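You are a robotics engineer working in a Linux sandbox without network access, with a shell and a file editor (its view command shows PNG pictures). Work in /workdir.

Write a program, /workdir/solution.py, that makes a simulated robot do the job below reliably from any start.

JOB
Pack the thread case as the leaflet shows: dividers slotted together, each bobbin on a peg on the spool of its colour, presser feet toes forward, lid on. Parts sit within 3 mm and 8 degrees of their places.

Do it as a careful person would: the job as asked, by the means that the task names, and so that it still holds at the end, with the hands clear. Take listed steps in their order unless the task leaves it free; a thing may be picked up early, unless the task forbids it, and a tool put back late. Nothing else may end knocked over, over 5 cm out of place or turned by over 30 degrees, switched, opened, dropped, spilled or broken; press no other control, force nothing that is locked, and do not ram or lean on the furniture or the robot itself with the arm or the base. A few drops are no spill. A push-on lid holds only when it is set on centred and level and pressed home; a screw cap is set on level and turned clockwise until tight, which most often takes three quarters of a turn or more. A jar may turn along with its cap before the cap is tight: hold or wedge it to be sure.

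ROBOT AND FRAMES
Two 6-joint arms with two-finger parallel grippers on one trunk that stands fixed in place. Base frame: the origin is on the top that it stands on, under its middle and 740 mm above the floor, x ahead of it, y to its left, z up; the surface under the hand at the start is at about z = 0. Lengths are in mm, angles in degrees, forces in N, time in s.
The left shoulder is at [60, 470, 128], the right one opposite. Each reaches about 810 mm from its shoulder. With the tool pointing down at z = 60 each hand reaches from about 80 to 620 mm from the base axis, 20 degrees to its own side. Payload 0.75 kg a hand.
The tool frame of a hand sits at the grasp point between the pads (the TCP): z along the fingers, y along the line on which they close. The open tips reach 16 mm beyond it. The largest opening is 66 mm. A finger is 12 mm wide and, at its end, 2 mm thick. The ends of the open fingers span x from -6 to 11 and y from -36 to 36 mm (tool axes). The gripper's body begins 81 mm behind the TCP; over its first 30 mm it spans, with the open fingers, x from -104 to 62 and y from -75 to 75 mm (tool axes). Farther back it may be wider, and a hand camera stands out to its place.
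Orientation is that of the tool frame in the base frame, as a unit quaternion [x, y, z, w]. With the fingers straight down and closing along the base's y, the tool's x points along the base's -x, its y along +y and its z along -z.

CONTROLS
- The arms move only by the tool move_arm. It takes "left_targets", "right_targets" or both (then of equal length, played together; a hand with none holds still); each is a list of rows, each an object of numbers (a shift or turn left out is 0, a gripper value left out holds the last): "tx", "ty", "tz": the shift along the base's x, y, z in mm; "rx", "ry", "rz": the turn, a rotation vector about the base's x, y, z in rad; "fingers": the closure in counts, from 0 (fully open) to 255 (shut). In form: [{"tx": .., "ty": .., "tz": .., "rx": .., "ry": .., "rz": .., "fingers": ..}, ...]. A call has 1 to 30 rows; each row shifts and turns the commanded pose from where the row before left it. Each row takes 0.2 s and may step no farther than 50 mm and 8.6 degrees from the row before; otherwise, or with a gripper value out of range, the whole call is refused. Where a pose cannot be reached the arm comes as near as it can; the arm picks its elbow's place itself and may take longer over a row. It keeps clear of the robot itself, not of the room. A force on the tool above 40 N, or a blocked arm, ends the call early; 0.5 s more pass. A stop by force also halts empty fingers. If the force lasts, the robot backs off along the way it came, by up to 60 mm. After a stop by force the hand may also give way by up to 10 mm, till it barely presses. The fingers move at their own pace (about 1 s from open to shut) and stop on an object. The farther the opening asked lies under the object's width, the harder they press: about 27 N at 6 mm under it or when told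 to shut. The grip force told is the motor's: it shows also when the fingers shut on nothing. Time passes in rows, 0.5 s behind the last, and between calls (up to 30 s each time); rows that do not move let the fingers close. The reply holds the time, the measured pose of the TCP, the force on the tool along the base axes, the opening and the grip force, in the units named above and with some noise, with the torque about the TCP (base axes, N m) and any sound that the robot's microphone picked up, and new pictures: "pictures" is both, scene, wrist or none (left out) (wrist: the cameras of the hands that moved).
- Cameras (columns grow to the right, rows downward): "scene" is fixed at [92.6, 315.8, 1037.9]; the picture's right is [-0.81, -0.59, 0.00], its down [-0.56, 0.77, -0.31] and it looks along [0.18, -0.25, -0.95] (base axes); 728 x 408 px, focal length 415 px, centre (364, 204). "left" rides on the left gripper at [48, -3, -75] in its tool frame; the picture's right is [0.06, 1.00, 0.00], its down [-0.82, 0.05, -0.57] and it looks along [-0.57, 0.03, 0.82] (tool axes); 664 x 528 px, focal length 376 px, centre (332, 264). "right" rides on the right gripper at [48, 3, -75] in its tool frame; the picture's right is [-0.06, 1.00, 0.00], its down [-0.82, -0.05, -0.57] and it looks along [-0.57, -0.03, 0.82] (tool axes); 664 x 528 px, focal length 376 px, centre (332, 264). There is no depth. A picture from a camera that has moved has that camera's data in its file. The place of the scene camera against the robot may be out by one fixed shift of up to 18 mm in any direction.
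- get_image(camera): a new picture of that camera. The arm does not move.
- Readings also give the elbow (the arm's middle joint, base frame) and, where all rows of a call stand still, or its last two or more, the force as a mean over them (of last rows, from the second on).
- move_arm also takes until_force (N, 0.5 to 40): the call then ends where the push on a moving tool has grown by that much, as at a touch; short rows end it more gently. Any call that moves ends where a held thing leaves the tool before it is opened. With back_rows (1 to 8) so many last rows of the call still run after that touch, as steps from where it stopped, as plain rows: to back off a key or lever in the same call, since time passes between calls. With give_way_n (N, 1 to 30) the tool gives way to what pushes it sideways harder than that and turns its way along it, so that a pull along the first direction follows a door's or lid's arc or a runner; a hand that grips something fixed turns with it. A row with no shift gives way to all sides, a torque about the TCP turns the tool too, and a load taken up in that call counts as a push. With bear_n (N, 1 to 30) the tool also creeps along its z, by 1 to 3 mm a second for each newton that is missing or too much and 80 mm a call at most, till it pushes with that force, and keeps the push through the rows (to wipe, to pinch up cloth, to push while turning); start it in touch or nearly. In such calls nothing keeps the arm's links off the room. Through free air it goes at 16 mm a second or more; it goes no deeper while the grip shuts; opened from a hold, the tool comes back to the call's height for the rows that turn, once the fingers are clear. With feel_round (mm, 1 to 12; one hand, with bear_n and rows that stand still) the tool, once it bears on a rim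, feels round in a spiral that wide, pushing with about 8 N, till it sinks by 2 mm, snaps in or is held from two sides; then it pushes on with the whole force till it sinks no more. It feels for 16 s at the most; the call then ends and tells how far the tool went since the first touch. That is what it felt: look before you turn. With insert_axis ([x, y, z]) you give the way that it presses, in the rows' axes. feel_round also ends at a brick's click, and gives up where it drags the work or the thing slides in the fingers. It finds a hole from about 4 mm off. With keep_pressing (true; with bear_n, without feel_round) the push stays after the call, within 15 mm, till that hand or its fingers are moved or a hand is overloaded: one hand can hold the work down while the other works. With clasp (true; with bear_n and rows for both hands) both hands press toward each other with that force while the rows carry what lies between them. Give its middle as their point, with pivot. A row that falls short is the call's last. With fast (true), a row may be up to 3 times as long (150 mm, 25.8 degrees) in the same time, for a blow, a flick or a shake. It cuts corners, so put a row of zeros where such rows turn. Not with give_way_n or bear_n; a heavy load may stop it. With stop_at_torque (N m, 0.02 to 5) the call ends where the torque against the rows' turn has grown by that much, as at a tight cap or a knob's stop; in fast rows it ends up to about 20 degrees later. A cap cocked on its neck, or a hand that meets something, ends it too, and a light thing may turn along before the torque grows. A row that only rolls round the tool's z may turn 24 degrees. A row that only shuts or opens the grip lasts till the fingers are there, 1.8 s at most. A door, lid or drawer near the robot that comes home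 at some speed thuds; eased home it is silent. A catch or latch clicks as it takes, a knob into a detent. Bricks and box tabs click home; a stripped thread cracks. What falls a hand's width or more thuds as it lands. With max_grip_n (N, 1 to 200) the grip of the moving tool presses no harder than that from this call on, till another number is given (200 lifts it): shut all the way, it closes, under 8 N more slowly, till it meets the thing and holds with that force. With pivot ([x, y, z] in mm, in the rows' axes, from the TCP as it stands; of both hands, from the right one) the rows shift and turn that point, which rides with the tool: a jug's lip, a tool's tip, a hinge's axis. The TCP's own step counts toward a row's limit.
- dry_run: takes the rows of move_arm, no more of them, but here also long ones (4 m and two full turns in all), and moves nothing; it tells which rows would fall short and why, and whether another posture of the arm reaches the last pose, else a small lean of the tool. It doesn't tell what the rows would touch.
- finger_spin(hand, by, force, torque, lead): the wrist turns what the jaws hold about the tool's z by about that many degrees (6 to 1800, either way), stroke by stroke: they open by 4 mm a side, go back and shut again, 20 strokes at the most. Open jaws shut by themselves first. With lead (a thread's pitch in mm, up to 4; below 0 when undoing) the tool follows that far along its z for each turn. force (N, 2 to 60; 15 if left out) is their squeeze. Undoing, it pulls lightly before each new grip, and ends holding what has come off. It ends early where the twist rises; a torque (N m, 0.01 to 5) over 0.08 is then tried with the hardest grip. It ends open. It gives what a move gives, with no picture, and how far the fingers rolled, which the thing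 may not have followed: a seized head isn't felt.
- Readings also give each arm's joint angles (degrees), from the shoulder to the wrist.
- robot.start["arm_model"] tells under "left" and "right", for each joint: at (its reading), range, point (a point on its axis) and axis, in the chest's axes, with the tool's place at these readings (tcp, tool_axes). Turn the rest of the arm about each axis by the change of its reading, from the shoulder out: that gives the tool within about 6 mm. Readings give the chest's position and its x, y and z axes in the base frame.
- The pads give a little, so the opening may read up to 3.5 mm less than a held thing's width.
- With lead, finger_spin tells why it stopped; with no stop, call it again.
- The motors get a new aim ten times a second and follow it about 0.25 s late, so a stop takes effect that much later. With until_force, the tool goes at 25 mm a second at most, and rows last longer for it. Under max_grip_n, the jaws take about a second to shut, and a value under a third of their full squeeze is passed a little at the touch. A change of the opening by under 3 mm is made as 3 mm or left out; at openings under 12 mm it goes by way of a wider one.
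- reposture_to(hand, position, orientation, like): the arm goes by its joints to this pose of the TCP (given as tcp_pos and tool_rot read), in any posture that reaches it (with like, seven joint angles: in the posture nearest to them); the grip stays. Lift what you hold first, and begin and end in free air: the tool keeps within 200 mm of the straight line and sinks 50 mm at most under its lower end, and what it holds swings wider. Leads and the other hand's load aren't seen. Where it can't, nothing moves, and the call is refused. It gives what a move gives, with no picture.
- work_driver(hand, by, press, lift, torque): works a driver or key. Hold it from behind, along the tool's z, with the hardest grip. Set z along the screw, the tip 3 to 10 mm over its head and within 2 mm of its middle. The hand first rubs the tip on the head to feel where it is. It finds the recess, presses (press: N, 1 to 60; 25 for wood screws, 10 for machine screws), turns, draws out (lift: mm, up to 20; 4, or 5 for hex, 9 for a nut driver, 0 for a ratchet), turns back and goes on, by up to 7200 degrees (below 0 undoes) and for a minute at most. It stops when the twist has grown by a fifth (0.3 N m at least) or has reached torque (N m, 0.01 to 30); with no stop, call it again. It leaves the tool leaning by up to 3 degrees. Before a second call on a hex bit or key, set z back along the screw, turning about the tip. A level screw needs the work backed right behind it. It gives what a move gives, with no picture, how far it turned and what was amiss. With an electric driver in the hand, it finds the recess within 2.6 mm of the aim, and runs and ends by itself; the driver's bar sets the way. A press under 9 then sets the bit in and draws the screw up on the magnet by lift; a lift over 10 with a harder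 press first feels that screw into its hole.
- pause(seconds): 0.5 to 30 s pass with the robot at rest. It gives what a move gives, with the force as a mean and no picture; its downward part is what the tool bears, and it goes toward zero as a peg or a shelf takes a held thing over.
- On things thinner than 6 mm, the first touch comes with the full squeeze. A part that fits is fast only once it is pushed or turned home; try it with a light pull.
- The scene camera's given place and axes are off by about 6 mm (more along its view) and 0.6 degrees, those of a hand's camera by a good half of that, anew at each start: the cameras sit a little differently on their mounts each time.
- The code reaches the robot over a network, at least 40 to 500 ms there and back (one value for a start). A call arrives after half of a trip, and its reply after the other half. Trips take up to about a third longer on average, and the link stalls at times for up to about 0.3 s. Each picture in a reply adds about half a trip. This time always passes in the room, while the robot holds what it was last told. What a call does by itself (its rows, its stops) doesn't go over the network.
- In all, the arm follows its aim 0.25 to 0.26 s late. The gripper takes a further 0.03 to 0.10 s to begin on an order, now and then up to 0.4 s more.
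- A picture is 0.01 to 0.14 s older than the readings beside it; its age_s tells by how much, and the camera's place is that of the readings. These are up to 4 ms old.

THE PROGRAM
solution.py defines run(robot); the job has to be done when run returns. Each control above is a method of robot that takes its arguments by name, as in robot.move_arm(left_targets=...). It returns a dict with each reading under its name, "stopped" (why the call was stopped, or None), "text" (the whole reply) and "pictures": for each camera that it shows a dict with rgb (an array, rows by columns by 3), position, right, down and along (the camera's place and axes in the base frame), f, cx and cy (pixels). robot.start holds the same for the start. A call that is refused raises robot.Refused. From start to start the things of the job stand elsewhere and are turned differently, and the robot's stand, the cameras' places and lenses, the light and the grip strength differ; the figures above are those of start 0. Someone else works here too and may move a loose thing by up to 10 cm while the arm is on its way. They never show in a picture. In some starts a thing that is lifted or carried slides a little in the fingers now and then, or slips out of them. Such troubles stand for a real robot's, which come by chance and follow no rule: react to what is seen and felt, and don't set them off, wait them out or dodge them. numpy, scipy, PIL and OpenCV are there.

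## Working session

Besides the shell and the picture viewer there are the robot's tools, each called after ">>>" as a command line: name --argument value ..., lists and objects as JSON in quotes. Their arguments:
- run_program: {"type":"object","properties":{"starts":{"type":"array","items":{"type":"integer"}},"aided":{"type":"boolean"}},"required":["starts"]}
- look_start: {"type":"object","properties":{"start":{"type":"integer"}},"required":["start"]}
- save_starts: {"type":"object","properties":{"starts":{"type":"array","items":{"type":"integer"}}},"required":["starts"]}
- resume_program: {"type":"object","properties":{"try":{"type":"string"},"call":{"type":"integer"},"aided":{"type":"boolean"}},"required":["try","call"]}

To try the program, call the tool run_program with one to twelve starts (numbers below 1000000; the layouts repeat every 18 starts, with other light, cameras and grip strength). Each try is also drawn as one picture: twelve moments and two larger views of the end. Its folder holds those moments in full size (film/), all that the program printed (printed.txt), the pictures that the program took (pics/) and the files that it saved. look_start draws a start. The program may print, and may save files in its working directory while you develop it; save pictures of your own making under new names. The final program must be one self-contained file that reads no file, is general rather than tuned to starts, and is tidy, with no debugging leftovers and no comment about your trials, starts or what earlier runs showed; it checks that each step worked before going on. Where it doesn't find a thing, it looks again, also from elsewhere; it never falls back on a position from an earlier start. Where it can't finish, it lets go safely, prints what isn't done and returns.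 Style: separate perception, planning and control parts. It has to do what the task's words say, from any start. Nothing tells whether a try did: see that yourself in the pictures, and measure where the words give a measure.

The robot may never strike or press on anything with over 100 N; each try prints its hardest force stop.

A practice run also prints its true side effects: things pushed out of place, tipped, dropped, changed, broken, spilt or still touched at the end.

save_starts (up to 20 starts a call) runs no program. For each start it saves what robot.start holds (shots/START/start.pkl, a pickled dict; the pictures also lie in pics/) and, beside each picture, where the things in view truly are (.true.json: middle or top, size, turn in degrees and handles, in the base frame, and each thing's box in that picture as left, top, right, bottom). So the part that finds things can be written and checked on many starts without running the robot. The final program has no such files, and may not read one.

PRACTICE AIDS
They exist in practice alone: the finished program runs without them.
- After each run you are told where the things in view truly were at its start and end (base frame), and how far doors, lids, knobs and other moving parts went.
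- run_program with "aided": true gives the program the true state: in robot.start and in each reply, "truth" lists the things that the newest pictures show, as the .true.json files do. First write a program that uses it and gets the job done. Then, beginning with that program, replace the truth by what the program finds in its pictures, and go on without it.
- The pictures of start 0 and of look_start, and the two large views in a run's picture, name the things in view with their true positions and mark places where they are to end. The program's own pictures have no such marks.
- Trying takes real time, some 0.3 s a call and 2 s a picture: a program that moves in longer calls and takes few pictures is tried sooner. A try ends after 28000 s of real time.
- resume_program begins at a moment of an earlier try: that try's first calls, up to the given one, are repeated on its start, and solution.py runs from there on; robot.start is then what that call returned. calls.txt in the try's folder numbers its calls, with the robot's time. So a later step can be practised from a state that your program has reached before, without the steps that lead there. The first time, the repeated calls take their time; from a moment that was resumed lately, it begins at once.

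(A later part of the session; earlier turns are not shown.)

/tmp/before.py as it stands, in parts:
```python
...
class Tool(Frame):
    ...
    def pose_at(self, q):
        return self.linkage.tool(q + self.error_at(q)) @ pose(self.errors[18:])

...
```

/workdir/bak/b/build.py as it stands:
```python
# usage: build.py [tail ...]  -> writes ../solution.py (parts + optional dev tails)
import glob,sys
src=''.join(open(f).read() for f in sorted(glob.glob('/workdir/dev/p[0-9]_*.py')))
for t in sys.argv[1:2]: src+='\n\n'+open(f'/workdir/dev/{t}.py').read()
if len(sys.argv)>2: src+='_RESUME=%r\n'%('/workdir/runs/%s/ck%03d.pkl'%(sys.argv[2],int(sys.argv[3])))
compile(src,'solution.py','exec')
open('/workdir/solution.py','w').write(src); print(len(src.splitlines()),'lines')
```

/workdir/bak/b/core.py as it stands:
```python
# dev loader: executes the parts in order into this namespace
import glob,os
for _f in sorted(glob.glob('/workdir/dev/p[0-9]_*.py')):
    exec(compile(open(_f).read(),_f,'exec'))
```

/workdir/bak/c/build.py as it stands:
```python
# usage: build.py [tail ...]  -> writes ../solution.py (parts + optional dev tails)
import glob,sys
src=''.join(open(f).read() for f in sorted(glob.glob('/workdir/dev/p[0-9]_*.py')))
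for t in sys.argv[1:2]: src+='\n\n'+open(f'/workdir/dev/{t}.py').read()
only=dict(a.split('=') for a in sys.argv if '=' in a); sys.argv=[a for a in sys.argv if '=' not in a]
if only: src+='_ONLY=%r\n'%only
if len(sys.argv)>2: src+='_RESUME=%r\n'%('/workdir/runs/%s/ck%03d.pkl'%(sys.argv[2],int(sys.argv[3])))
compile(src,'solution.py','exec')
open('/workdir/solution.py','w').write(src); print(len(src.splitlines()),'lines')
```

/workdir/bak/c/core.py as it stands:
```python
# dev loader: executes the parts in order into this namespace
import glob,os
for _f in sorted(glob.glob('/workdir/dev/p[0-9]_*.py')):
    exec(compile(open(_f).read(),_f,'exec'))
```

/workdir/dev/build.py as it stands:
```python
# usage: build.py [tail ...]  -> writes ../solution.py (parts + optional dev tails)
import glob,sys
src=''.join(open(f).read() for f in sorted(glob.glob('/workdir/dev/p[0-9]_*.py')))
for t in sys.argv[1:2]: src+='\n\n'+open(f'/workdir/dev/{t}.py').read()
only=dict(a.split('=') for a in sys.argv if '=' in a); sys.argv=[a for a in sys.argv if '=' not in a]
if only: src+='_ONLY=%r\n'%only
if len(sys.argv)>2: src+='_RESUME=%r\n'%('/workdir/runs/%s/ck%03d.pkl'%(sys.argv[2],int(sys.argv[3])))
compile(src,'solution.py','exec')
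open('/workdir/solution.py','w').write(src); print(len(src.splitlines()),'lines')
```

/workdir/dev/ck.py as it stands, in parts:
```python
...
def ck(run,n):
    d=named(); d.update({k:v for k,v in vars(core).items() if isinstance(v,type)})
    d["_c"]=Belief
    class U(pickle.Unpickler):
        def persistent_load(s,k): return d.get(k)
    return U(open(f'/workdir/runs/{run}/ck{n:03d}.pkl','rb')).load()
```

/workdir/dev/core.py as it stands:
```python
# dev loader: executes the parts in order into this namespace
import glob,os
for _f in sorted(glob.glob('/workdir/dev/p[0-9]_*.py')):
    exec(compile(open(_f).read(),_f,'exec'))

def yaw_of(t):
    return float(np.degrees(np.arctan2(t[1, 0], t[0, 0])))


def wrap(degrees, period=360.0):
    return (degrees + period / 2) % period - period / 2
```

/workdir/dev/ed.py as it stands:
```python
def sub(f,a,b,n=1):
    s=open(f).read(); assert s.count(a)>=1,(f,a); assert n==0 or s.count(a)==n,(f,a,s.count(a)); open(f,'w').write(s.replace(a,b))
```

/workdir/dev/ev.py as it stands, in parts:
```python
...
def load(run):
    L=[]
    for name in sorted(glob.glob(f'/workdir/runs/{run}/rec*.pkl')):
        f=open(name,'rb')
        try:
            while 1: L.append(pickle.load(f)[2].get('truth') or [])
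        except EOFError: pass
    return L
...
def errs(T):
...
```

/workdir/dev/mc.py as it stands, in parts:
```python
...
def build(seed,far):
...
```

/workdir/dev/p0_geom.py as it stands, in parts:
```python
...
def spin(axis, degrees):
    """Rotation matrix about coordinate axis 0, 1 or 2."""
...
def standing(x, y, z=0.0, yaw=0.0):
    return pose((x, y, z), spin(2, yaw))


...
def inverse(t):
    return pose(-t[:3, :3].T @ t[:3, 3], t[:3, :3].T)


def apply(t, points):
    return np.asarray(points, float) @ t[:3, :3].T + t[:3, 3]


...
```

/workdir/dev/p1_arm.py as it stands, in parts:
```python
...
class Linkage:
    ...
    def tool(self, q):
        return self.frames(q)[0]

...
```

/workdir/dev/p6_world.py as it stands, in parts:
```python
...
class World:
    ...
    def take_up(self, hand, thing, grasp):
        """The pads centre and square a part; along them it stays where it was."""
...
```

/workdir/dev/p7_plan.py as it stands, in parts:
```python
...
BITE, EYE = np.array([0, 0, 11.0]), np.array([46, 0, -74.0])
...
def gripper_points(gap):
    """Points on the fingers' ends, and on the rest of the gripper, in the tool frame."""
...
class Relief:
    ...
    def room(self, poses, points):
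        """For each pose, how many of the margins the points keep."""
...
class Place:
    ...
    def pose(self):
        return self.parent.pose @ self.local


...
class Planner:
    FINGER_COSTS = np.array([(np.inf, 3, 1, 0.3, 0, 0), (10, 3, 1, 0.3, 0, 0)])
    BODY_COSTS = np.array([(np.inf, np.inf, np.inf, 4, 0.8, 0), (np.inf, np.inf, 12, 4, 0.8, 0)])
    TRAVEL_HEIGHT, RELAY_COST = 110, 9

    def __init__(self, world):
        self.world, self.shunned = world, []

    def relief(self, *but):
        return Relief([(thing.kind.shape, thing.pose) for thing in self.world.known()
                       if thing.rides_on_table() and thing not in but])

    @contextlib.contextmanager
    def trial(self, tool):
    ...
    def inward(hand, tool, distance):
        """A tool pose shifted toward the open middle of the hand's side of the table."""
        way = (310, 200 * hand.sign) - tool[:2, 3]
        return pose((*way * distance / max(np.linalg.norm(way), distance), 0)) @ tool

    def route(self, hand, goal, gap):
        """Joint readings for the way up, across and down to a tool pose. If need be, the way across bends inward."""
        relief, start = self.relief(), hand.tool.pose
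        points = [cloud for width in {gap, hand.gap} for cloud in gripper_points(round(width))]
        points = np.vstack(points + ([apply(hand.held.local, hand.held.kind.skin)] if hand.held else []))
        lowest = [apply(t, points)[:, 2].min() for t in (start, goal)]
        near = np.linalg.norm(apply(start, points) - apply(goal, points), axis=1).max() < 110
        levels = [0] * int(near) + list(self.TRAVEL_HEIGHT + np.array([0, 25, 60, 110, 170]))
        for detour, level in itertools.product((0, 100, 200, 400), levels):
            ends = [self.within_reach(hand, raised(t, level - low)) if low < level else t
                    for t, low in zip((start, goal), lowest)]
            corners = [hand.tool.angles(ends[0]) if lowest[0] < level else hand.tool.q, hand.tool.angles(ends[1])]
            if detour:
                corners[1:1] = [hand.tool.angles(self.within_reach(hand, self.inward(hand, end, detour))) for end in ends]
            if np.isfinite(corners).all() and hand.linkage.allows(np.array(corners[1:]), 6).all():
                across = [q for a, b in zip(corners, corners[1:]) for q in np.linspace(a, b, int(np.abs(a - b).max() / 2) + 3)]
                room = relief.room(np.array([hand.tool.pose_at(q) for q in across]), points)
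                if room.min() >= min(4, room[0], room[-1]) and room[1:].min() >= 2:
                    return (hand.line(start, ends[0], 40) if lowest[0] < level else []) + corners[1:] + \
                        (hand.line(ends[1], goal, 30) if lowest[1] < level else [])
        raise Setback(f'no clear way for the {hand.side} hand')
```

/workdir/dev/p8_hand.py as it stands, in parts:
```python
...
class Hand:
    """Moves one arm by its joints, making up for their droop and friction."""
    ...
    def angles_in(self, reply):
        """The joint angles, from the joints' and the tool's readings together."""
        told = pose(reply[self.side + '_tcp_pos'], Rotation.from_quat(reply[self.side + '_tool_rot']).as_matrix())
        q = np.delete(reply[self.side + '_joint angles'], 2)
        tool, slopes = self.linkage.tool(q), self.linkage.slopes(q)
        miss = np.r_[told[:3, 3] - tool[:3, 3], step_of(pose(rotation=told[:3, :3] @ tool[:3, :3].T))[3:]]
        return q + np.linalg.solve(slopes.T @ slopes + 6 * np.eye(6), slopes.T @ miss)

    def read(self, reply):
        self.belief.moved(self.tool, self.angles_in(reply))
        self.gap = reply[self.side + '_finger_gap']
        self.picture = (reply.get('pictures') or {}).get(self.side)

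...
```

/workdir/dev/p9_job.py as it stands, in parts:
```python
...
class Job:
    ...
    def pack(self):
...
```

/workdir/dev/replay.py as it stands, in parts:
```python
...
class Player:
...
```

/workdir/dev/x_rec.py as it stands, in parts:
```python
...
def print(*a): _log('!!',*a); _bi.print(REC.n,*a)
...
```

```bash
cd /workdir/dev; cat p8_hand.py
```

```text
# ============================================================================
# Control: one arm with its gripper and camera
# ============================================================================

class Hand:
    """Moves one arm by its joints, making up for their droop and friction."""

    PLAY = np.array([0.27, 0.17, 0.39, 0.05, 0.04, 0.2])
    PLAY_BY_LOAD = np.array([0, 0.063, 0, 0, 0, 0])
    DROOP = np.array([0, 0.06, 0.19, 0, 0.09, 0])
    DROOP_BY_LOAD = np.array([0, 0.14, 0.09, 0, 0, 0])

    def __init__(self, robot, side, belief, readings):
        self.robot, self.side, self.belief = robot, side, belief
        self.linkage = Linkage(robot.start, side)
        self.sign = 1 if side == 'left' else -1
        self.tool = belief.add(Tool(self.linkage, self.angles_in(readings)), Tool.DOUBT)
        mount = pose(EYE - (0, 2.7 * self.sign, 0),
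                     spin(0, -2.41 * self.sign) @ spin(1, -35.03) @ spin(2, 90 - 4.2 * self.sign))
        self.camera = belief.add(Frame(self.tool, mount), (3.5, 3, 5.5, 0.25, 0.25, 0.25))
        self.droop, self.aim, self.held = self.DROOP.copy(), None, None
        self.read(readings)

    def angles_in(self, reply):
        """The joint angles, from the joints' and the tool's readings together."""
        told = pose(reply[self.side + '_tcp_pos'], Rotation.from_quat(reply[self.side + '_tool_rot']).as_matrix())
        q = np.delete(reply[self.side + '_joint angles'], 2)
        tool, slopes = self.linkage.tool(q), self.linkage.slopes(q)
        miss = np.r_[told[:3, 3] - tool[:3, 3], step_of(pose(rotation=told[:3, :3] @ tool[:3, :3].T))[3:]]
        return q + np.linalg.solve(slopes.T @ slopes + 6 * np.eye(6), slopes.T @ miss)

    def read(self, reply):
        self.belief.moved(self.tool, self.angles_in(reply))
        self.gap = reply[self.side + '_finger_gap']
        self.picture = (reply.get('pictures') or {}).get(self.side)

    def hold(self, thing):
        self.held, self.linkage.payload = thing, thing.kind.mass if thing else 0.0

    def anchor(self):
        """Gives the arm a command that is known exactly, right where it stands."""
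        self.aim = self.tool.q - self.droop_at(self.tool.q)
        tool = self.linkage.tool(self.aim)
        self.call(self.robot.reposture_to, hand=self.side, position=tool[:3, 3].tolist(),
                  orientation=Rotation.from_matrix(tool[:3, :3]).as_quat().tolist(), like=np.insert(self.tool.q, 2, 0).tolist())

    def droop_at(self, q):
        return self.droop + self.DROOP_BY_LOAD * self.linkage.loads(q)

    def aim_for(self, q, lead):
        aim = q - self.droop_at(q) + lead * (self.PLAY + self.PLAY_BY_LOAD * np.abs(self.linkage.loads(q)))
        aim[2] = max(aim[2], Linkage.STRAIGHT + 5)
        return aim

    def rows_between(self, aims):
        tools = [self.linkage.tool(aim) for aim in aims]
        return np.array([np.r_[b[:3, 3] - a[:3, 3], Rotation.from_matrix(b[:3, :3] @ a[:3, :3].T).as_rotvec()]
                         for a, b in zip(tools, tools[1:])])

    def follow(self, path, gap=None, picture=False, free=True):
        """Goes through a list of joint readings. Only a free move teaches the arm its droop."""
        if not np.isfinite(path).all():
            raise Setback(f'the {self.side} arm does not reach')
        if self.aim is None:
            self.anchor()
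        rows, last, lead = [], self.tool.q, np.zeros(6)
        for q in path:
            lead = np.clip(lead + (q - last) / 0.12, -1, 1)
            start, end = self.aim + np.clip(self.aim_for(last, lead) - self.aim, -1.6, 1.6), self.aim_for(q, lead)
            for count in itertools.count(max(1, int(np.abs(q - last).max() / 9))):
                leg = self.rows_between([self.aim] + list(np.linspace(start, end, count + 1)[1:]))
                if np.linalg.norm(leg[:, :3], axis=1).max() < 45 and np.linalg.norm(leg[:, 3:], axis=1).max() < 0.145:
                    break
            rows += [dict(zip(('tx', 'ty', 'tz', 'rx', 'ry', 'rz'), row.tolist())) for row in leg]
            last, self.aim = q, end
        if gap is not None:
            rows[0]['fingers'] = self.counts(gap)
        far = np.abs(last - self.tool.q).max() > 15
        self.send(rows + [{}], picture)
        if free:
            self.droop += (self.tool.q - last) * (0.5 if far else 0.25)

    def send(self, rows, picture=False, **options):
        for first in range(0, len(rows), 30):
            wanted = 'wrist' if picture and first + 30 >= len(rows) else 'none'
            self.call(self.robot.move_arm, **{self.side + '_targets': rows[first:first + 30]}, pictures=wanted, **options)

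    def call(self, control, **arguments):
        try:
            reply = control(**arguments)
            self.read(reply)
            trouble = reply['stopped'] or 'out of reach' in reply['text'] and 'out of reach'
        except self.robot.Refused as refusal:
            trouble = str(refusal)
        if trouble:
            self.aim = None
            raise Setback(f'the {self.side} arm stopped: {trouble}')

    def line(self, start, goal, spacing):
        """Joint readings along the straight way between two poses of the fingers."""
        step = step_of(inverse(start) @ goal)
        count = int(max(np.linalg.norm(step[:3]), 4 * np.linalg.norm(step[3:])) / spacing) + 1
        path = [self.tool.angles(start @ nudge(step * share)) for share in np.arange(1, count + 1) / count]
        if not self.linkage.allows(np.array(path), 3).all():
            raise Setback(f'the {self.side} arm does not reach')
        return path

    def glide(self, goal, spacing=12, **options):
        self.follow(self.line(self.tool.pose, goal, spacing), **options)

    def trace(self, tools):
        """Goes through tool poses at which the held part may touch."""
        self.follow([self.tool.angles(tool) for tool in tools], free=False)

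    def settle(self, goal, points, within, upward=0.4):
        """Small moves till some points of the tool are where the goal has them. A nearly right wrist is left alone."""
        for _ in range(3):
            now = self.tool.pose
            miss = apply(goal, points) - apply(now, points)
            if np.linalg.norm(miss * (1, 1, upward), axis=1).max() < within:
                return
            turn = step_of(pose(rotation=goal[:3, :3] @ now[:3, :3].T))[3:]
            if np.linalg.norm(turn[:2]) > 0.9:
                self.glide(goal)
                continue
            slopes = (carry_step(pose(now[:3, 3] - apply(now, points.mean(0))))
                      @ self.linkage.slopes(self.tool.q))[[0, 1, 2, 5]]
            step = np.linalg.solve(slopes[:, [0, 1, 2, 5]], np.r_[miss.mean(0), turn[2]])
            self.follow([self.tool.q + np.insert(step, 3, (0, 0))])

    def counts(self, gap):
        return float(np.clip(255 * (1 - gap / WIDEST), 0, 255))

    def open(self, gap):
        """Stops pressing, so that the fingers do not spring off what they hold, and opens them."""
        self.hold(None)
        self.follow([self.tool.q], free=False)
        self.send([{'fingers': self.counts(gap)}, {}])

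    def shut(self, force):
        self.send([{'fingers': 255}, {}], max_grip_n=force)

    def snap(self):
        self.picture = self.robot.get_image(camera=self.side)['pictures'][self.side]
```

```bash
cd /workdir/dev; ./lg 030_start127 22 42; echo; ./lg 030_start130 22 42; cat > t.py <<'E'
from replay import *
import ev
for run in ('030_start127','030_start130'):
    T=ev.load(run)
    for n in range(27,42):
        for nm,e,t,y in ev.errs(T[n]):
            if nm=='long divider': print(run[-3:],n,np.round(e,1),t,y)
E
python t.py
```

```text
22 PICK long divider left cost 0 [523.2 233.3 8.6] grip [0 0 14.0] 0 lean 0 to case
24 m rack .41 .67 w8 [-.3 -.5 -1.4 -.3 -.1 .1]
24 m long divider .42 .79 w10 [.3 .1 0 -.1 0 -.1]
25 m rack .37 .67 w5 [-.1 -.2 -.1 -.1 0 0]
25 m long divider .50 .94 w11 [.1 .1 .2 0 0 0]
26 settle 0 [.9 .5 .7]
28 g miss [0 .4 -2.1] F [-.4 -1.0 -6.7]
28 picked gap 3.4 [.7 0 0 0 -.2 0]
29 m long divider .53 .40 w10 [-.1 0 .3 .1 -.2 .1]
29 m case .52 .73 w3 [1.4 .8 .5 0 .1 .1]
29 true-est [1.0 0 -.8]
30 m long divider .49 .41 w10 [0 0 .1 0 .1 0]
30 m case .47 .70 w2 [-.1 .2 -.3 0 .2 .1]
30 true-est [.8 -.4 -.6]
34 settle 3 [1.9 .9 -.4] [1.9 .4 -.3]
37 wiggle miss [.5 -2.1 1.2] F [-4.3 14.5 -.1]
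38 g miss [1.6 -3.2 6.9] F [2.2 -7.2 12.9]
39 wiggle miss [1.3 -2.0 6.8] F [5.3 -12.6 4.0]
40 g miss [.2 .7 -2.5] F [.1 -1.2 -6.3]
40 !! the long divider does not go home
42 g miss [.4 -.5 -2.7] F [.8 .6 -5.6]

23 LABEL 21
23 LABEL 21
23 LABEL 21
23 find red spool 15 .92 [(.92, 183, 364, 0)]
23 find teal spool 15 1.02 [(1.02, 342, -143, 0)]
23 find purple spool 15 1.11 [(1.11, 173, 167, 0)]
23 find foot block 15 1.37 [(1.37, 249, -290, 0)]
23 find oil bottle 15 .99 [(.99, 464, -182, 0)]
23 find pin tin 15 1.12 [(1.12, 108, -246, 0)]
23 find rack 15 1.20 [(1.2, 397, 207, 0)]
23 find bobbin strip 15 1.24 [(1.24, 259, 220, 0)]
23 find peg strip 15 1.46 [(1.46, 488, -52, 0)]
23 find lid 15 1.15 [(1.15, 498, -380, 0)]
23 find long divider 15 1.16 [(1.16, 437, 201, 0)]
23 find short divider 15 1.33 [(1.33, 357, 211, 0)]
23 find short divider 15 1.35 [(1.35, 397, 204, 0)]
23 find red bobbin 15 1.00 [(1.0, 249, 161, 0)]
23 find teal bobbin 15 .74 [(.74, 270, 275, 0), (.74, 270, 275, 0)]
23 find purple bobbin 15 .77 [(.77, 259, 218, 0)]
23 find peg 15 1.23 [(1.23, 394, -4, 0)]
23 find peg 15 1.19 [(1.19, 162, -146, 0)]
23 find peg 15 1.12 [(1.12, 337, -203, 0)]
23 find gold foot 15 .98 [(.98, 387, -85, 0)]
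23 find white foot 15 1.03 [(1.03, 77, -170, 0)]
23 find black foot 15 .94 [(.94, 255, -170, 0)]
24 PICK long divider left cost 0 [437.8 199.8 10.0] grip [0 0 14.0] 0 lean 0 to case
26 m rack .45 .73 w9 [.4 -1.5 -1.9 -.1 -.1 -.2]
26 m long divider .47 .87 w10 [.3 -.1 -.4 .7 .2 .1]
27 m rack .35 .80 w5 [-.2 -.3 -.1 0 .1 0]
27 m long divider .49 .93 w11 [.1 .1 .1 -.1 -.1 0]
28 settle 0 [0 .8 -.5]
30 g miss [-.6 .8 -1.8] F [-.5 .8 -7.0]
30 picked gap 3.1 [.8 0 .8 0 -.1 0]
31 m long divider .40 .53 w8 [.2 0 -.9 -.2 -.2 .1]
31 m case .48 .73 w3 [.6 0 1.1 -.2 .1 .2]
31 true-est [1.1 -.3 -1.4]
32 m long divider .44 .55 w8 [.1 0 -.1 -.1 -.1 0]
32 m case .46 .66 w3 [.3 0 .1 -.1 0 0]
32 true-est [1.1 -.4 -.9]
34 settle 1 [-.5 0 -1.9] [-.4 .3 -1.4]
37 wiggle miss [.8 .3 .7] F [-5.1 13.3 1.2]
38 g miss [1.0 -1.1 7.1] F [1.2 -5.8 12.8]
39 wiggle miss [1.5 -2.0 7.2] F [3.2 -10.3 6.9]
40 g miss [.3 -.1 -2.6] F [2.4 -4.9 -4.1]
40 !! the long divider does not go home
42 g miss [.3 .4 -2.7] F [-1.3 .4 -5.6]
127 27 [317.9 248.1   4. ] 0 268.0
127 28 [317.9 248.1  32. ] 0 268.0
127 29 [ 0.  1. 50.] 0 180.0
127 30 [ 1. -1. 34.] 0 180.0
127 31 [ 5.   0.8 31. ] 3 180.0
127 32 [ 5.   0.8 31. ] 3 180.0
127 33 [ 4.   0.9 31. ] 3 180.0
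127 34 [ 4.  -0.1 31. ] 3 180.0
127 35 [ 4.  -1.1 22. ] 3 181.0
127 36 [ 4.  -0.1 18. ] 3 181.0
127 37 [ 3.9 -2.1 18. ] 4 180.0
127 38 [ 4.9 -3.2 12. ] 7 181.0
127 39 [ 4.9 -3.2 12. ] 7 181.0
127 40 [ 5.  -1.2 29. ] 7 181.0
127 41 [ 5.  -1.2 29. ] 7 181.0
130 27 [174.6 237.6   4. ] 0 271.0
130 28 [174.6 237.6   4. ] 0 271.0
130 29 [174.6 237.6   4. ] 1 271.0
130 30 [173.5 238.5  32. ] 0 271.0
130 31 [-1.7 -2.3 48. ] 0 179.0
130 32 [ 2.8  1.4 32. ] 0 180.0
130 33 [ 2.   0.3 30. ] 3 179.0
130 34 [ 2.   0.3 30. ] 3 179.0
130 35 [ 4.1 -0.4 22. ] 3 181.0
130 36 [ 1.8  1.3 19. ] 3 180.0
130 37 [ 5.1 -0.2 17. ] 4 181.0
130 38 [ 5.3 -1.2 12. ] 7 181.0
130 39 [ 5.4 -2.2 12. ] 7 181.0
130 40 [ 6.4 -2.  29. ] 7 181.0
130 41 [ 6.6 -3.  29. ] 7 181.0
```

```bash
cd /workdir/dev; cat > t.py <<'E'
from ed import sub
f='p7_plan.py'
sub(f,"""    TRAVEL_HEIGHT, RELAY_COST = 110, 9
""","""    TRAVEL_HEIGHT, RELAY_COST = 110, 9
    SLIPS = [pose(BITE + (0, 0, 12), spin(1, turn)) @ pose(-BITE) for turn in (-22, 22)]
""")
sub(f,'''        """Joint readings for the way up, across and down to a tool pose. If need be, the way across bends inward."""
        relief, start = self.relief(), hand.tool.pose
        points = [cloud for width in {gap, hand.gap} for cloud in gripper_points(round(width))]
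        points = np.vstack(points + ([apply(hand.held.local, hand.held.kind.skin)] if hand.held else []))
''','''        """Joint readings for the way up, across and down to a tool pose.

        The way across leaves room for a held part to slide in the fingers, and bends inward if need be.
        """
        relief, start = self.relief(), hand.tool.pose
        load = apply(hand.held.local, hand.held.kind.skin) if hand.held else np.empty((0, 3))
        points = np.vstack([load] + [cloud for width in {gap, hand.gap} for cloud in gripper_points(round(width))])
        slid = np.vstack([apply(slip, load) for slip in self.SLIPS])
''')
sub(f,'''                room = relief.room(np.array([hand.tool.pose_at(q) for q in across]), points)
                if room.min() >= min(4, room[0], room[-1]) and room[1:].min() >= 2:
''','''                tools = np.array([hand.tool.pose_at(q) for q in across])
                rooms = [relief.room(tools, cloud) for cloud in (points, slid)]
                if all(room.min() >= min(4, room[0], room[-1]) for room in rooms) and rooms[0][1:].min() >= 2:
''')
E
python t.py; cat mc.py | head -60; cat ck.py; cat par.sh
```

```text
# mc.py FIRST:LAST[:shove]  planning-only Monte Carlo (seed%18 = layout); perfect perception and motion
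import sys,pickle,time
from core import *
import core
st=pickle.load(open('/workdir/shots/0/start.pkl','rb')); LAY=pickle.load(open('layouts.pkl','rb'))
class R:
    start=st; Refused=RuntimeError
    def pause(s,seconds): return st
    def get_image(s,camera): return {'pictures':{camera:None}}
OUT=[]; core.print=lambda *a:OUT.append(str(a[0]))
def seg(a,b,p):
    u=np.clip((p-a)@(b-a)/((b-a)@(b-a)+1e-9),0,1); return np.linalg.norm(a+u*(b-a)-p)
def follow(h,path,gap=None,picture=False,free=True):
    if not np.isfinite(path).all(): raise Setback(f'the {h.side} arm does not reach')
    for q in path:
        for u in np.linspace(h.tool.q,q,int(np.abs(q-h.tool.q).max()/4)+2)[1:]:
            t,P,_=h.linkage.frames(u); M['pole']=min(M['pole'],seg(P[1,:2],P[3,:2],np.array([-8,0]))); M['base']=min(M['base'],h.linkage.base_room(u))
        h.belief.moved(h.tool,q)
    if h.held and not free and h.floor is not None and h.held.pose[2,3]<h.floor: h.belief.moved(h.tool,h.tool.angles(raised(h.tool.pose,h.floor-h.held.pose[2,3])))
    if gap is not None: h.gap=gap
    M['n']+=1
Hand.follow=follow; Hand.floor=None
Hand.open=lambda h,gap:(h.hold(None),setattr(h,'gap',gap),setattr(h,'floor',None)); Hand.shut=lambda h,f:setattr(h,'gap',h.width-.8)
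World.hand_view=lambda *a:None; World.measure=lambda *a,**k:True
pick=Handler.pick
def pk(H,th,hold):
    hold.hand.width=hold.grip.width
    if hold.cost>9: OUT.append('(%s %s %.0f%s)'%(th.name,hold.hand.side[0],hold.cost,'>table'*(hold.place is not th.place)))
    pick(H,th,hold)
Handler.pick=pk
di=Descent.__init__
def d2(D,h,pl,t): di(D,h,pl,t); h.floor=pl.pose[2,3]
Descent.__init__=d2
def build(seed,far):
    g=np.random.default_rng(seed); J=Job(R()); W=J.world; free=[J.case,J.lid,J.leaflet,*J.contents,*J.holders]; by={}
    sh=standing(*g.uniform(-8,8,2))
    for n,t,p in LAY[seed%18]:
        th=W.surroundings[0] if n=='wall' else next((x for x in free if x.name==n and x.lost),None)
        if th: par=by[p] if p else W.table; W.set(th,par,inverse(par.pose)@sh@t,1,1); by[n]=th
    W.set(W.surroundings[1],J.leaflet,np.eye(4),1,1)
    loose=[t for t in free if t.parent is W.table and t is not J.leaflet]
    for th in g.choice(loose+[J.case]*3,abs(far),replace=False):
        if far<0 and len(th.kind.rests)>1: W.set(th,W.table,standing(*th.local[:2,3],0,g.uniform(0,360))@th.kind.rests[g.integers(1,len(th.kind.rests))],1,1); OUT.append('[%s %.0f]'%(th.name,tilt_of(th.pose)))
        Rf=Relief([(a.kind.shape,a.pose) for a in W.things if not a.rides_on(th)])
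        for i in range(100):
            c=pose(th.local[:3,3]); a=g.uniform(0,6.3); t=pose(g.uniform(10,100)*np.array([np.cos(a),np.sin(a),0]))@c@standing(0,0,0,g.uniform(-20,20))@inverse(c)@th.local; P=apply(t,th.kind.skin); P[:,2]=9
            if Rf.room(np.eye(4)[None],P)[0]>=4 and 30<t[0,3]<640 and -420<t[1,3]<520: W.set(th,W.table,t,1,1); break
    return J
if __name__=='__main__':
  for part in sys.argv[1].split(','):
    a,b,far=(list(map(int,part.split(':')))+[0])[:3]
    for seed in range(a,b+1):
        t0=time.time(); OUT.clear(); M=dict(pole=1e9,base=1e9,n=0); J=build(seed,far)
        try: J.pack()
        except Setback as e: OUT.append(str(e))
        J.wind_up(); out=[o for i,o in enumerate(OUT) if o not in OUT[:i]]
        print(seed,'L%d'%(seed%18),'OK' if 'packed' in out[-1] else 'BAD','%ds pole %.0f base %.0f'%(time.time()-t0,M['pole'],M['base']),'; '.join(out[:-1])[:330],flush=True)
from sv import *
def ck(run,n):
    d=named(); d.update({k:v for k,v in vars(core).items() if isinstance(v,type)})
    d["_c"]=Belief
    class U(pickle.Unpickler):
        def persistent_load(s,k): return d.get(k)
    return U(open(f'/workdir/runs/{run}/ck{n:03d}.pkl','rb')).load()
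#!/bin/bash
# par.sh script a b : runs script with two argument lists in parallel
export OMP_NUM_THREADS=1 OPENBLAS_NUM_THREADS=1
python $1 $2 > /tmp/o1 2>&1 &
python $1 $3 > /tmp/o2 2>&1; wait; cat /tmp/o1 /tmp/o2
```

```bash
cd /workdir/dev; cat > t.py <<'E'
import mc,sys
from mc import *
import core
low=[]
f0=Hand.follow
def fo(h,path,gap=None,picture=False,free=True):
    if h.held and len(path)>1 and np.abs(path[-1]-h.tool.q).max()>15:
        q0=h.tool.q
        for q in path:
            if np.abs(q-q0).max()>15:
                zs=[min(apply(h.tool.pose_at(u)@s@h.held.local,h.held.kind.skin)[:,2].min() for s in S) for S in ([np.eye(4)],SL) for u in np.linspace(q0,q,30)]
                low.append('%s %.0f/%.0f'%(h.held.name[:6],min(zs[:30]),min(zs[30:])))
            q0=q
    f0(h,path,gap,picture,free)
Hand.follow=fo; SL=Planner.SLIPS
for slips in ([np.eye(4)],SL):
    Planner.SLIPS=slips; low.clear(); mc.M=dict(pole=1e9,base=1e9,n=0); J=build(11,0); J.pack(); print(low)
E
python t.py; ./par.sh mc.py 0:8 9:17 | cut -c1-150
```

```text
Traceback (most recent call last):
  File "/workdir/dev/mc.py", line 54, in <module>
    try: J.pack()
         ~~~~~~^^
  File "/workdir/dev/p9_job.py", line 530, in pack
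    self.fill(things, spots)
    ~~~~~~~~~^^^^^^^^^^^^^^^
  File "/workdir/dev/p9_job.py", line 510, in fill
    self.scout.keep_track(self.lid)
    ~~~~~~~~~~~~~~~~~~~~~^^^^^^^^^^
  File "/workdir/dev/p9_job.py", line 123, in keep_track
    if not thing.lost and self.world.measure(self.glance(), thing, least=0.6) is False:
                                             ~~~~~~~~~~~^^
  File "/workdir/dev/p9_job.py", line 61, in glance
    return self.world.overhead_view(self.robot.get_image(camera='scene')['pictures']['scene'])
           ~~~~~~~~~~~~~~~~~~~~~~~~^^^^^^^^^^^^^^^^^^^^^^^^^^^^^^^^^^^^^^^^^^^^^^^^^^^^^^^^^^^
  File "/workdir/dev/p6_world.py", line 227, in overhead_view
    axes = Rotation.from_matrix(np.array([picture['right'], picture['down'], picture['along']]).T).as_matrix()
                                          ~~~~~~~^^^^^^^^^
TypeError: 'NoneType' object is not subscriptable
Traceback (most recent call last):
  File "/workdir/dev/mc.py", line 54, in <module>
    try: J.pack()
         ~~~~~~^^
  File "/workdir/dev/p9_job.py", line 530, in pack
    self.fill(things, spots)
    ~~~~~~~~~^^^^^^^^^^^^^^^
  File "/workdir/dev/p9_job.py", line 510, in fill
    self.scout.keep_track(self.lid)
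    ~~~~~~~~~~~~~~~~~~~~~^^^^^^^^^^
  File "/workdir/dev/p9_job.py", line 123, in keep_track
    if not thing.lost and self.world.measure(self.glance(), thing, least=0.6) is False:
                                             ~~~~~~~~~~~^^
  File "/workdir/dev/p9_job.py", line 61, in glance
    return self.world.overhead_view(self.robot.get_image(camera='scene')['pictures']['scene'])
           ~~~~~~~~~~~~~~~~~~~~~~~~^^^^^^^^^^^^^^^^^^^^^^^^^^^^^^^^^^^^^^^^^^^^^^^^^^^^^^^^^^^
  File "/workdir/dev/p6_world.py", line 227, in overhead_view
    axes = Rotation.from_matrix(np.array([picture['right'], picture['down'], picture['along']]).T).as_matrix()
                                          ~~~~~~~^^^^^^^^^
TypeError: 'NoneType' object is not subscriptableTraceback (most recent call last):
  File "/workdir/dev/t.py", line 17, in <module>
    Planner.SLIPS=slips; low.clear(); mc.M=dict(pole=1e9,base=1e9,n=0); J=build(11,0); J.pack(); print(low)
                                                                                       ~~~~~~^^
  File "/workdir/dev/p9_job.py", line 530, in pack
    self.fill(things, spots)
    ~~~~~~~~~^^^^^^^^^^^^^^^
  File "/workdir/dev/p9_job.py", line 510, in fill
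    self.scout.keep_track(self.lid)
    ~~~~~~~~~~~~~~~~~~~~~^^^^^^^^^^
  File "/workdir/dev/p9_job.py", line 123, in keep_track
    if not thing.lost and self.world.measure(self.glance(), thing, least=0.6) is False:
                                             ~~~~~~~~~~~^^
  File "/workdir/dev/p9_job.py", line 61, in glance
    return self.world.overhead_view(self.robot.get_image(camera='scene')['pictures']['scene'])
           ~~~~~~~~~~~~~~~~~~~~~~~~^^^^^^^^^^^^^^^^^^^^^^^^^^^^^^^^^^^^^^^^^^^^^^^^^^^^^^^^^^^
  File "/workdir/dev/p6_world.py", line 227, in overhead_view
    axes = Rotation.from_matrix(np.array([picture['right'], picture['down'], picture['along']]).T).as_matrix()
                                          ~~~~~~~^^^^^^^^^
TypeError: 'NoneType' object is not subscriptable
```

```bash
cd /workdir/dev; sed -i 's/^World.hand_view=lambda \*a:None;/World.hand_view=World.overhead_view=lambda *a:None;/' mc.py; python t.py 2>&1 | tail -3; ./par.sh mc.py 0:8 9:17 | cut -c1-150 | tail -20
```

```text
['long d 101/56', 'short  110/71', 'short  110/72', 'red sp 110/93', 'teal s 110/93', 'purple 110/93', 'peg 109/98', 'peg 110/99', 'peg 110/99', 'red bo 112/96', 'teal b 112/96', 'purple 112/97', 'foot b 110/92', 'oil bo 108/92', 'pin ti 110/92', 'gold f 79/69', 'white  110/97', 'black  110/97', 'lid 220/174']
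['long d 101/56', 'short  110/71', 'short  110/72', 'red sp 110/93', 'teal s 110/93', 'purple 110/93', 'peg 109/98', 'peg 110/99', 'peg 110/99', 'red bo 112/96', 'teal b 112/96', 'purple 112/97', 'foot b 110/92', 'oil bo 108/92', 'pin ti 110/92', 'gold f 79/69', 'white  110/97', 'black  110/97', 'lid 220/174']
0 L0 OK 6s pole 213 base 38 
1 L1 OK 5s pole 152 base 85 
2 L2 OK 6s pole 101 base 19 
3 L3 OK 5s pole 168 base 39 (foot block r 10)
4 L4 OK 6s pole 123 base 25 
5 L5 OK 7s pole 129 base 54 (foot block r 10>table)
6 L6 OK 5s pole 131 base 22 
7 L7 OK 6s pole 128 base 51 
8 L8 OK 6s pole 111 base 6 (foot block r 10)
9 L9 OK 6s pole 209 base 18 
10 L10 OK 5s pole 143 base 23 
11 L11 OK 6s pole 100 base 7 
12 L12 OK 5s pole 127 base 17 (short divider l 12)
13 L13 OK 6s pole 127 base 25 (lid r 9>table)
14 L14 OK 9s pole 115 base 16 (peg l 14>table); (gold foot r 14>table)
15 L15 OK 5s pole 130 base 22 
16 L16 OK 6s pole 148 base 31 
17 L17 OK 7s pole 137 base 27 (foot block r 10>table)
```

```bash
cd /workdir/dev; cat > t.py <<'E'
from replay import *
L=Player('030_start137').L
def T(d): return pose(d['left_tcp_pos'],Rotation.from_quat(d['left_tool_rot']).as_matrix())
t=T(L[28][2]); div=standing(441,224,38,-96); loc=inverse(t)@div
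ends=np.array([(98.5,0,0),(-98.5,0,0)])
print(L[28][2]['left_joint angles'],L[29][2]['left_joint angles'])
for r in L[29][1]['left_targets'][:-1]:
    t=pose(t[:3,3]+[r['tx'],r['ty'],r['tz']],Rotation.from_rotvec([r['rx'],r['ry'],r['rz']]).as_matrix()@t[:3,:3])
    print(np.round(t[:3,3]),np.round(apply(t@loc,ends)).tolist())
E
python t.py
```

```text
[17.1, 19.4, 0.0, 102.0, 36.4, 59.5, -97.1] [84.4, 56.6, 0.0, 31.9, -28.2, 87.0, 77.8]
[435. 247.  97.] [[428.0, 126.0, 71.0], [449.0, 322.0, 71.0]]
[434. 248. 132.] [[427.0, 127.0, 107.0], [448.0, 323.0, 107.0]]
[430. 227. 121.] [[425.0, 108.0, 87.0], [438.0, 304.0, 99.0]]
[425. 208. 118.] [[426.0, 91.0, 77.0], [429.0, 286.0, 101.0]]
[420. 189. 115.] [[426.0, 75.0, 66.0], [418.0, 268.0, 103.0]]
[414. 169. 112.] [[427.0, 60.0, 56.0], [407.0, 249.0, 106.0]]
[408. 150. 110.] [[427.0, 45.0, 47.0], [395.0, 229.0, 109.0]]
[400. 130. 108.] [[428.0, 31.0, 39.0], [381.0, 208.0, 112.0]]
[392. 110. 107.] [[428.0, 18.0, 33.0], [367.0, 187.0, 114.0]]
[382.  91. 106.] [[427.0, 4.0, 29.0], [351.0, 164.0, 116.0]]
[371.  71. 106.] [[426.0, -8.0, 27.0], [333.0, 141.0, 117.0]]
[359.  51. 106.] [[424.0, -21.0, 28.0], [315.0, 117.0, 117.0]]
[346.  31. 106.] [[420.0, -33.0, 30.0], [295.0, 92.0, 117.0]]
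[331.  12. 107.] [[414.0, -45.0, 35.0], [274.0, 68.0, 115.0]]
[314.  -7. 109.] [[407.0, -56.0, 42.0], [252.0, 43.0, 113.0]]
[296. -26. 111.] [[396.0, -67.0, 50.0], [229.0, 19.0, 110.0]]
[277. -44. 113.] [[383.0, -76.0, 60.0], [206.0, -6.0, 108.0]]
[255. -60. 116.] [[367.0, -85.0, 71.0], [182.0, -30.0, 105.0]]
[232. -76. 120.] [[349.0, -93.0, 82.0], [157.0, -53.0, 103.0]]
[207. -90. 124.] [[327.0, -99.0, 93.0], [132.0, -75.0, 101.0]]
[ 208. -100.  106.] [[328.0, -109.0, 75.0], [133.0, -85.0, 83.0]]
[ 209. -109.   88.] [[329.0, -118.0, 57.0], [134.0, -95.0, 65.0]]
[ 210. -119.   70.] [[330.0, -128.0, 39.0], [134.0, -103.0, 48.0]]
```

```bash
cd /workdir/dev; cat > t.py <<'E'
from ed import sub
f='p7_plan.py'
sub(f,"for detour, level in itertools.product((0, 100, 200, 400), levels):","for margins, detour, level in itertools.product((5, 4), (0, 100, 200, 400), levels):")
sub(f,"if all(room.min() >= min(4, room[0], room[-1])","if all(room.min() >= min(margins, room[0], room[-1])")
E
python t.py; cat > t.py <<'E'
from ck import *
from replay import Player
L=Player('030_start137').L
J=ck('030_start137',22); J=J if isinstance(J,Job) else J[0]
h=J.hands[0]; th=J.dividers[0]; h.read(L[27][2]); J.world.take_up(h,th,inverse(th.pose)@h.tool.pose); h.read(L[28][2])
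goal=h.tool.pose_at(h.angles_in(L[29][2]))
path=J.planner.route(h,goal,h.gap); q0=h.tool.q
for q in path:
    print([round(apply(h.tool.pose_at(u)@th.local,th.kind.skin)[:,2].min()) for u in np.linspace(q0,q,12)]); q0=q
E
python t.py 2>&1 | tail; ./par.sh mc.py 0:8,100:135:2 9:17,136:171:-2 | cut -c1-170 | grep -E "BAD|clear way|Error" ; cat /tmp/o1 /tmp/o2 | grep -c OK
```

```text
[38, 41, 44, 47, 50, 53, 56, 59, 62, 65, 68, 71]
[71, 74, 77, 80, 83, 86, 89, 92, 95, 98, 101, 104]
[104, 107, 110, 113, 116, 119, 122, 125, 128, 131, 134, 137]
[137, 140, 143, 146, 149, 152, 155, 158, 161, 164, 167, 170]
[170, 154, 138, 124, 113, 108, 107, 111, 121, 135, 152, 170]
[170, 168, 166, 164, 161, 159, 157, 155, 153, 150, 148, 146]
[146, 144, 142, 140, 137, 135, 133, 131, 129, 127, 124, 122]
[122, 120, 118, 116, 114, 111, 109, 107, 105, 103, 100, 98]
[98, 96, 94, 92, 90, 88, 85, 83, 81, 79, 77, 74]
[74, 72, 70, 68, 66, 64, 61, 59, 57, 55, 53, 50]
AttributeError: 'NoneType' object has no attribute 'camera'
55
```

```bash
cd /workdir/dev; tail -22 /tmp/o2 | cut -c1-160
```

```text
  File "/workdir/dev/mc.py", line 54, in <module>
    try: J.pack()
         ~~~~~~^^
  File "/workdir/dev/p9_job.py", line 530, in pack
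    self.fill(things, spots)
    ~~~~~~~~~^^^^^^^^^^^^^^^
  File "/workdir/dev/p9_job.py", line 514, in fill
    self.bring(things.pop(hardest), places.pop(costs[hardest].argmin()))
    ~~~~~~~~~~^^^^^^^^^^^^^^^^^^^^^^^^^^^^^^^^^^^^^^^^^^^^^^^^^^^^^^^^^^
  File "/workdir/dev/p9_job.py", line 494, in bring
    self.scout.locate(needed)
    ~~~~~~~~~~~~~~~~~^^^^^^^^
  File "/workdir/dev/p9_job.py", line 107, in locate
    for more in self.outlooks(spot):
                ~~~~~~~~~~~~~^^^^^^
  File "/workdir/dev/p9_job.py", line 81, in outlooks
    yield [self.world.kept(self.look_at(spot, 330))]
           ~~~~~~~~~~~~~~~^^^^^^^^^^^^^^^^^^^^^^^^^
  File "/workdir/dev/p6_world.py", line 240, in kept
    view.camera = self.belief.add(Frame(view.camera, np.eye(4)), np.zeros(6))
                                        ^^^^^^^^^^^
AttributeError: 'NoneType' object has no attribute 'camera'
```

```bash
cd /workdir/dev; grep -n "margins" p7_plan.py | head; grep -q "Scout.locate=" mc.py || sed -i 's/^pick=Handler.pick/Scout.locate=lambda S,th,views=():setattr(th,"lost",False)\npick=Handler.pick/' mc.py; ./par.sh mc.py 136:153:-2 154:171:-2 | cut -c1-200 | grep -E "BAD|clear way|Error" ; cat /tmp/o1 /tmp/o2 | grep -c OK
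```

```text
41:    """How high things stand over each millimetre of the table, widened by several margins."""
58:        """For each pose, how many of the margins the points keep."""
285:        for margins, detour, level in itertools.product((5, 4), (0, 100, 200, 400), levels):
295:                if all(room.min() >= min(margins, room[0], room[-1]) for room in rooms) and rooms[0][1:].min() >= 2:
Still running in the background as job /tmp/bash_jobs.1000/43590b411be2 (pid 7451).
```

```bash
cat /tmp/o1 /tmp/o2 | cut -c1-220; uptime
```

```text
136 L10 OK 6s pole 112 base 15 [red spool 90]
137 L11 BAD 94s pole 95 base 21 [foot block 90]; no way to take the foot block to its place; the foot block could not be put in its place
138 L12 BAD 144s pole 130 base 17 [peg 120]; [gold foot 93]; (short divider l 10>table); (peg r 17>table); no way to take the gold foot to its place; the gold foot could not be put in its place
139 L13 BAD 100s pole 162 base 18 [red spool 90]; [gold foot 119]; (red spool l 14>table); no way to take the gold foot to its place; the gold foot could not be put in its place
140 L14 OK 9s pole 124 base 18 (peg l 10); (gold foot r 14>table)
141 L15 OK 6s pole 154 base 25 
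142 L16 BAD 60s pole 187 base 32 [foot block 180]; [white foot 93]; no way to take the foot block to its place; the foot block could not be put in its place
143 L17 OK 10s pole 137 base 28 [pin tin 180]; (foot block r 10>table); (pin tin r 19>table)
144 L0 OK 6s pole 186 base 30 [peg 66]
145 L1 OK 6s pole 120 base 83 [purple spool 90]
146 L2 BAD 66s pole 189 base 27 [foot block 90]; no way to take the foot block to its place; the foot block could not be put in its place
154 L10 OK 6s pole 154 base 21 [purple spool 90]
155 L11 OK 15s pole 103 base 19 [peg 90]; [gold foot 93]; (gold foot r 13)
156 L12 OK 18s pole 121 base 16 [black foot 93]; (short divider l 10>table); (black foot r 17>table)
157 L13 OK 11s pole 130 base 22 [peg 66]; [foot block 90]; (foot block r 14>table); (lid r 9>table)
158 L14 OK 15s pole 103 base 21 [gold foot 101]; [peg 66]; (gold foot r 18>table)
159 L15 OK 7s pole 131 base 20 [peg 66]; (peg r 13)
160 L16 OK 9s pole 113 base 33 [peg 90]; [teal spool 180]; (teal spool l 19>table)
161 L17 OK 9s pole 137 base 26 [purple spool 90]; [peg 90]; (foot block r 10>table)
162 L0 OK 8s pole 108 base 33 [purple spool 180]; [white foot 101]; (purple spool l 18>table); (white foot r 11)
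163 L1 BAD 123s pole 122 base 36 [gold foot 119]; [purple spool 180]; (purple spool l 18>table); no way to take the gold foot to its place; the gold foot could not be put in its place
164 L2 OK 8s pole 113 base 26 [red spool 90]; [peg 120]; (peg r 16>table)
165 L3 BAD 98s pole 137 base 54 [white foot 119]; (foot block r 11>table); no way to take the white foot to its place; the white foot could not be put in its place
166 L4 OK 6s pole 128 base 24 [peg 66]
167 L5 OK 16s pole 129 base 71 [gold foot 93]; (foot block r 10>table); (gold foot r 25>table)
168 L6 OK 6s pole 109 base 17 [oil bottle 90]
169 L7 OK 8s pole 126 base 21 [oil bottle 90]; [purple spool 180]; (purple spool l 18>table)
170 L8 BAD 21s pole 149 base 50 [peg 120]; no way to take the peg to its place; the peg could not be put in its place
171 L9 OK 7s pole 117 base 22 [pin tin 90]; [oil bottle 90]
 00:22:39 up  3:29,  0 users,  load average: 1.16, 1.39, 1.55
```

```bash
kill -- -$(cat /tmp/bash_jobs.1000/43590b411be2/pid) 2>/dev/null; cd /workdir/dev; python build.py x_rec && timeout 560 ./par.sh sim.py 11:1:s 3:2:m | tail -8 | cut -c1-250
```

```text
2681 lines
11:1:s OK 401c 186s 47 slid short divider; 54 the short divider does not go home; 240 slid teal bobbin; 400 The thread case is packed.
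3:2:m BAD 3 ['lid', 'white foot'] 459c 315s 299 moved black foot; 361 moved case; 361 the foot block is not where it was; 372 the foot block is not where it was; 399 the foot block is not to be found; 402 the white foot cannot be set down as it is he
```

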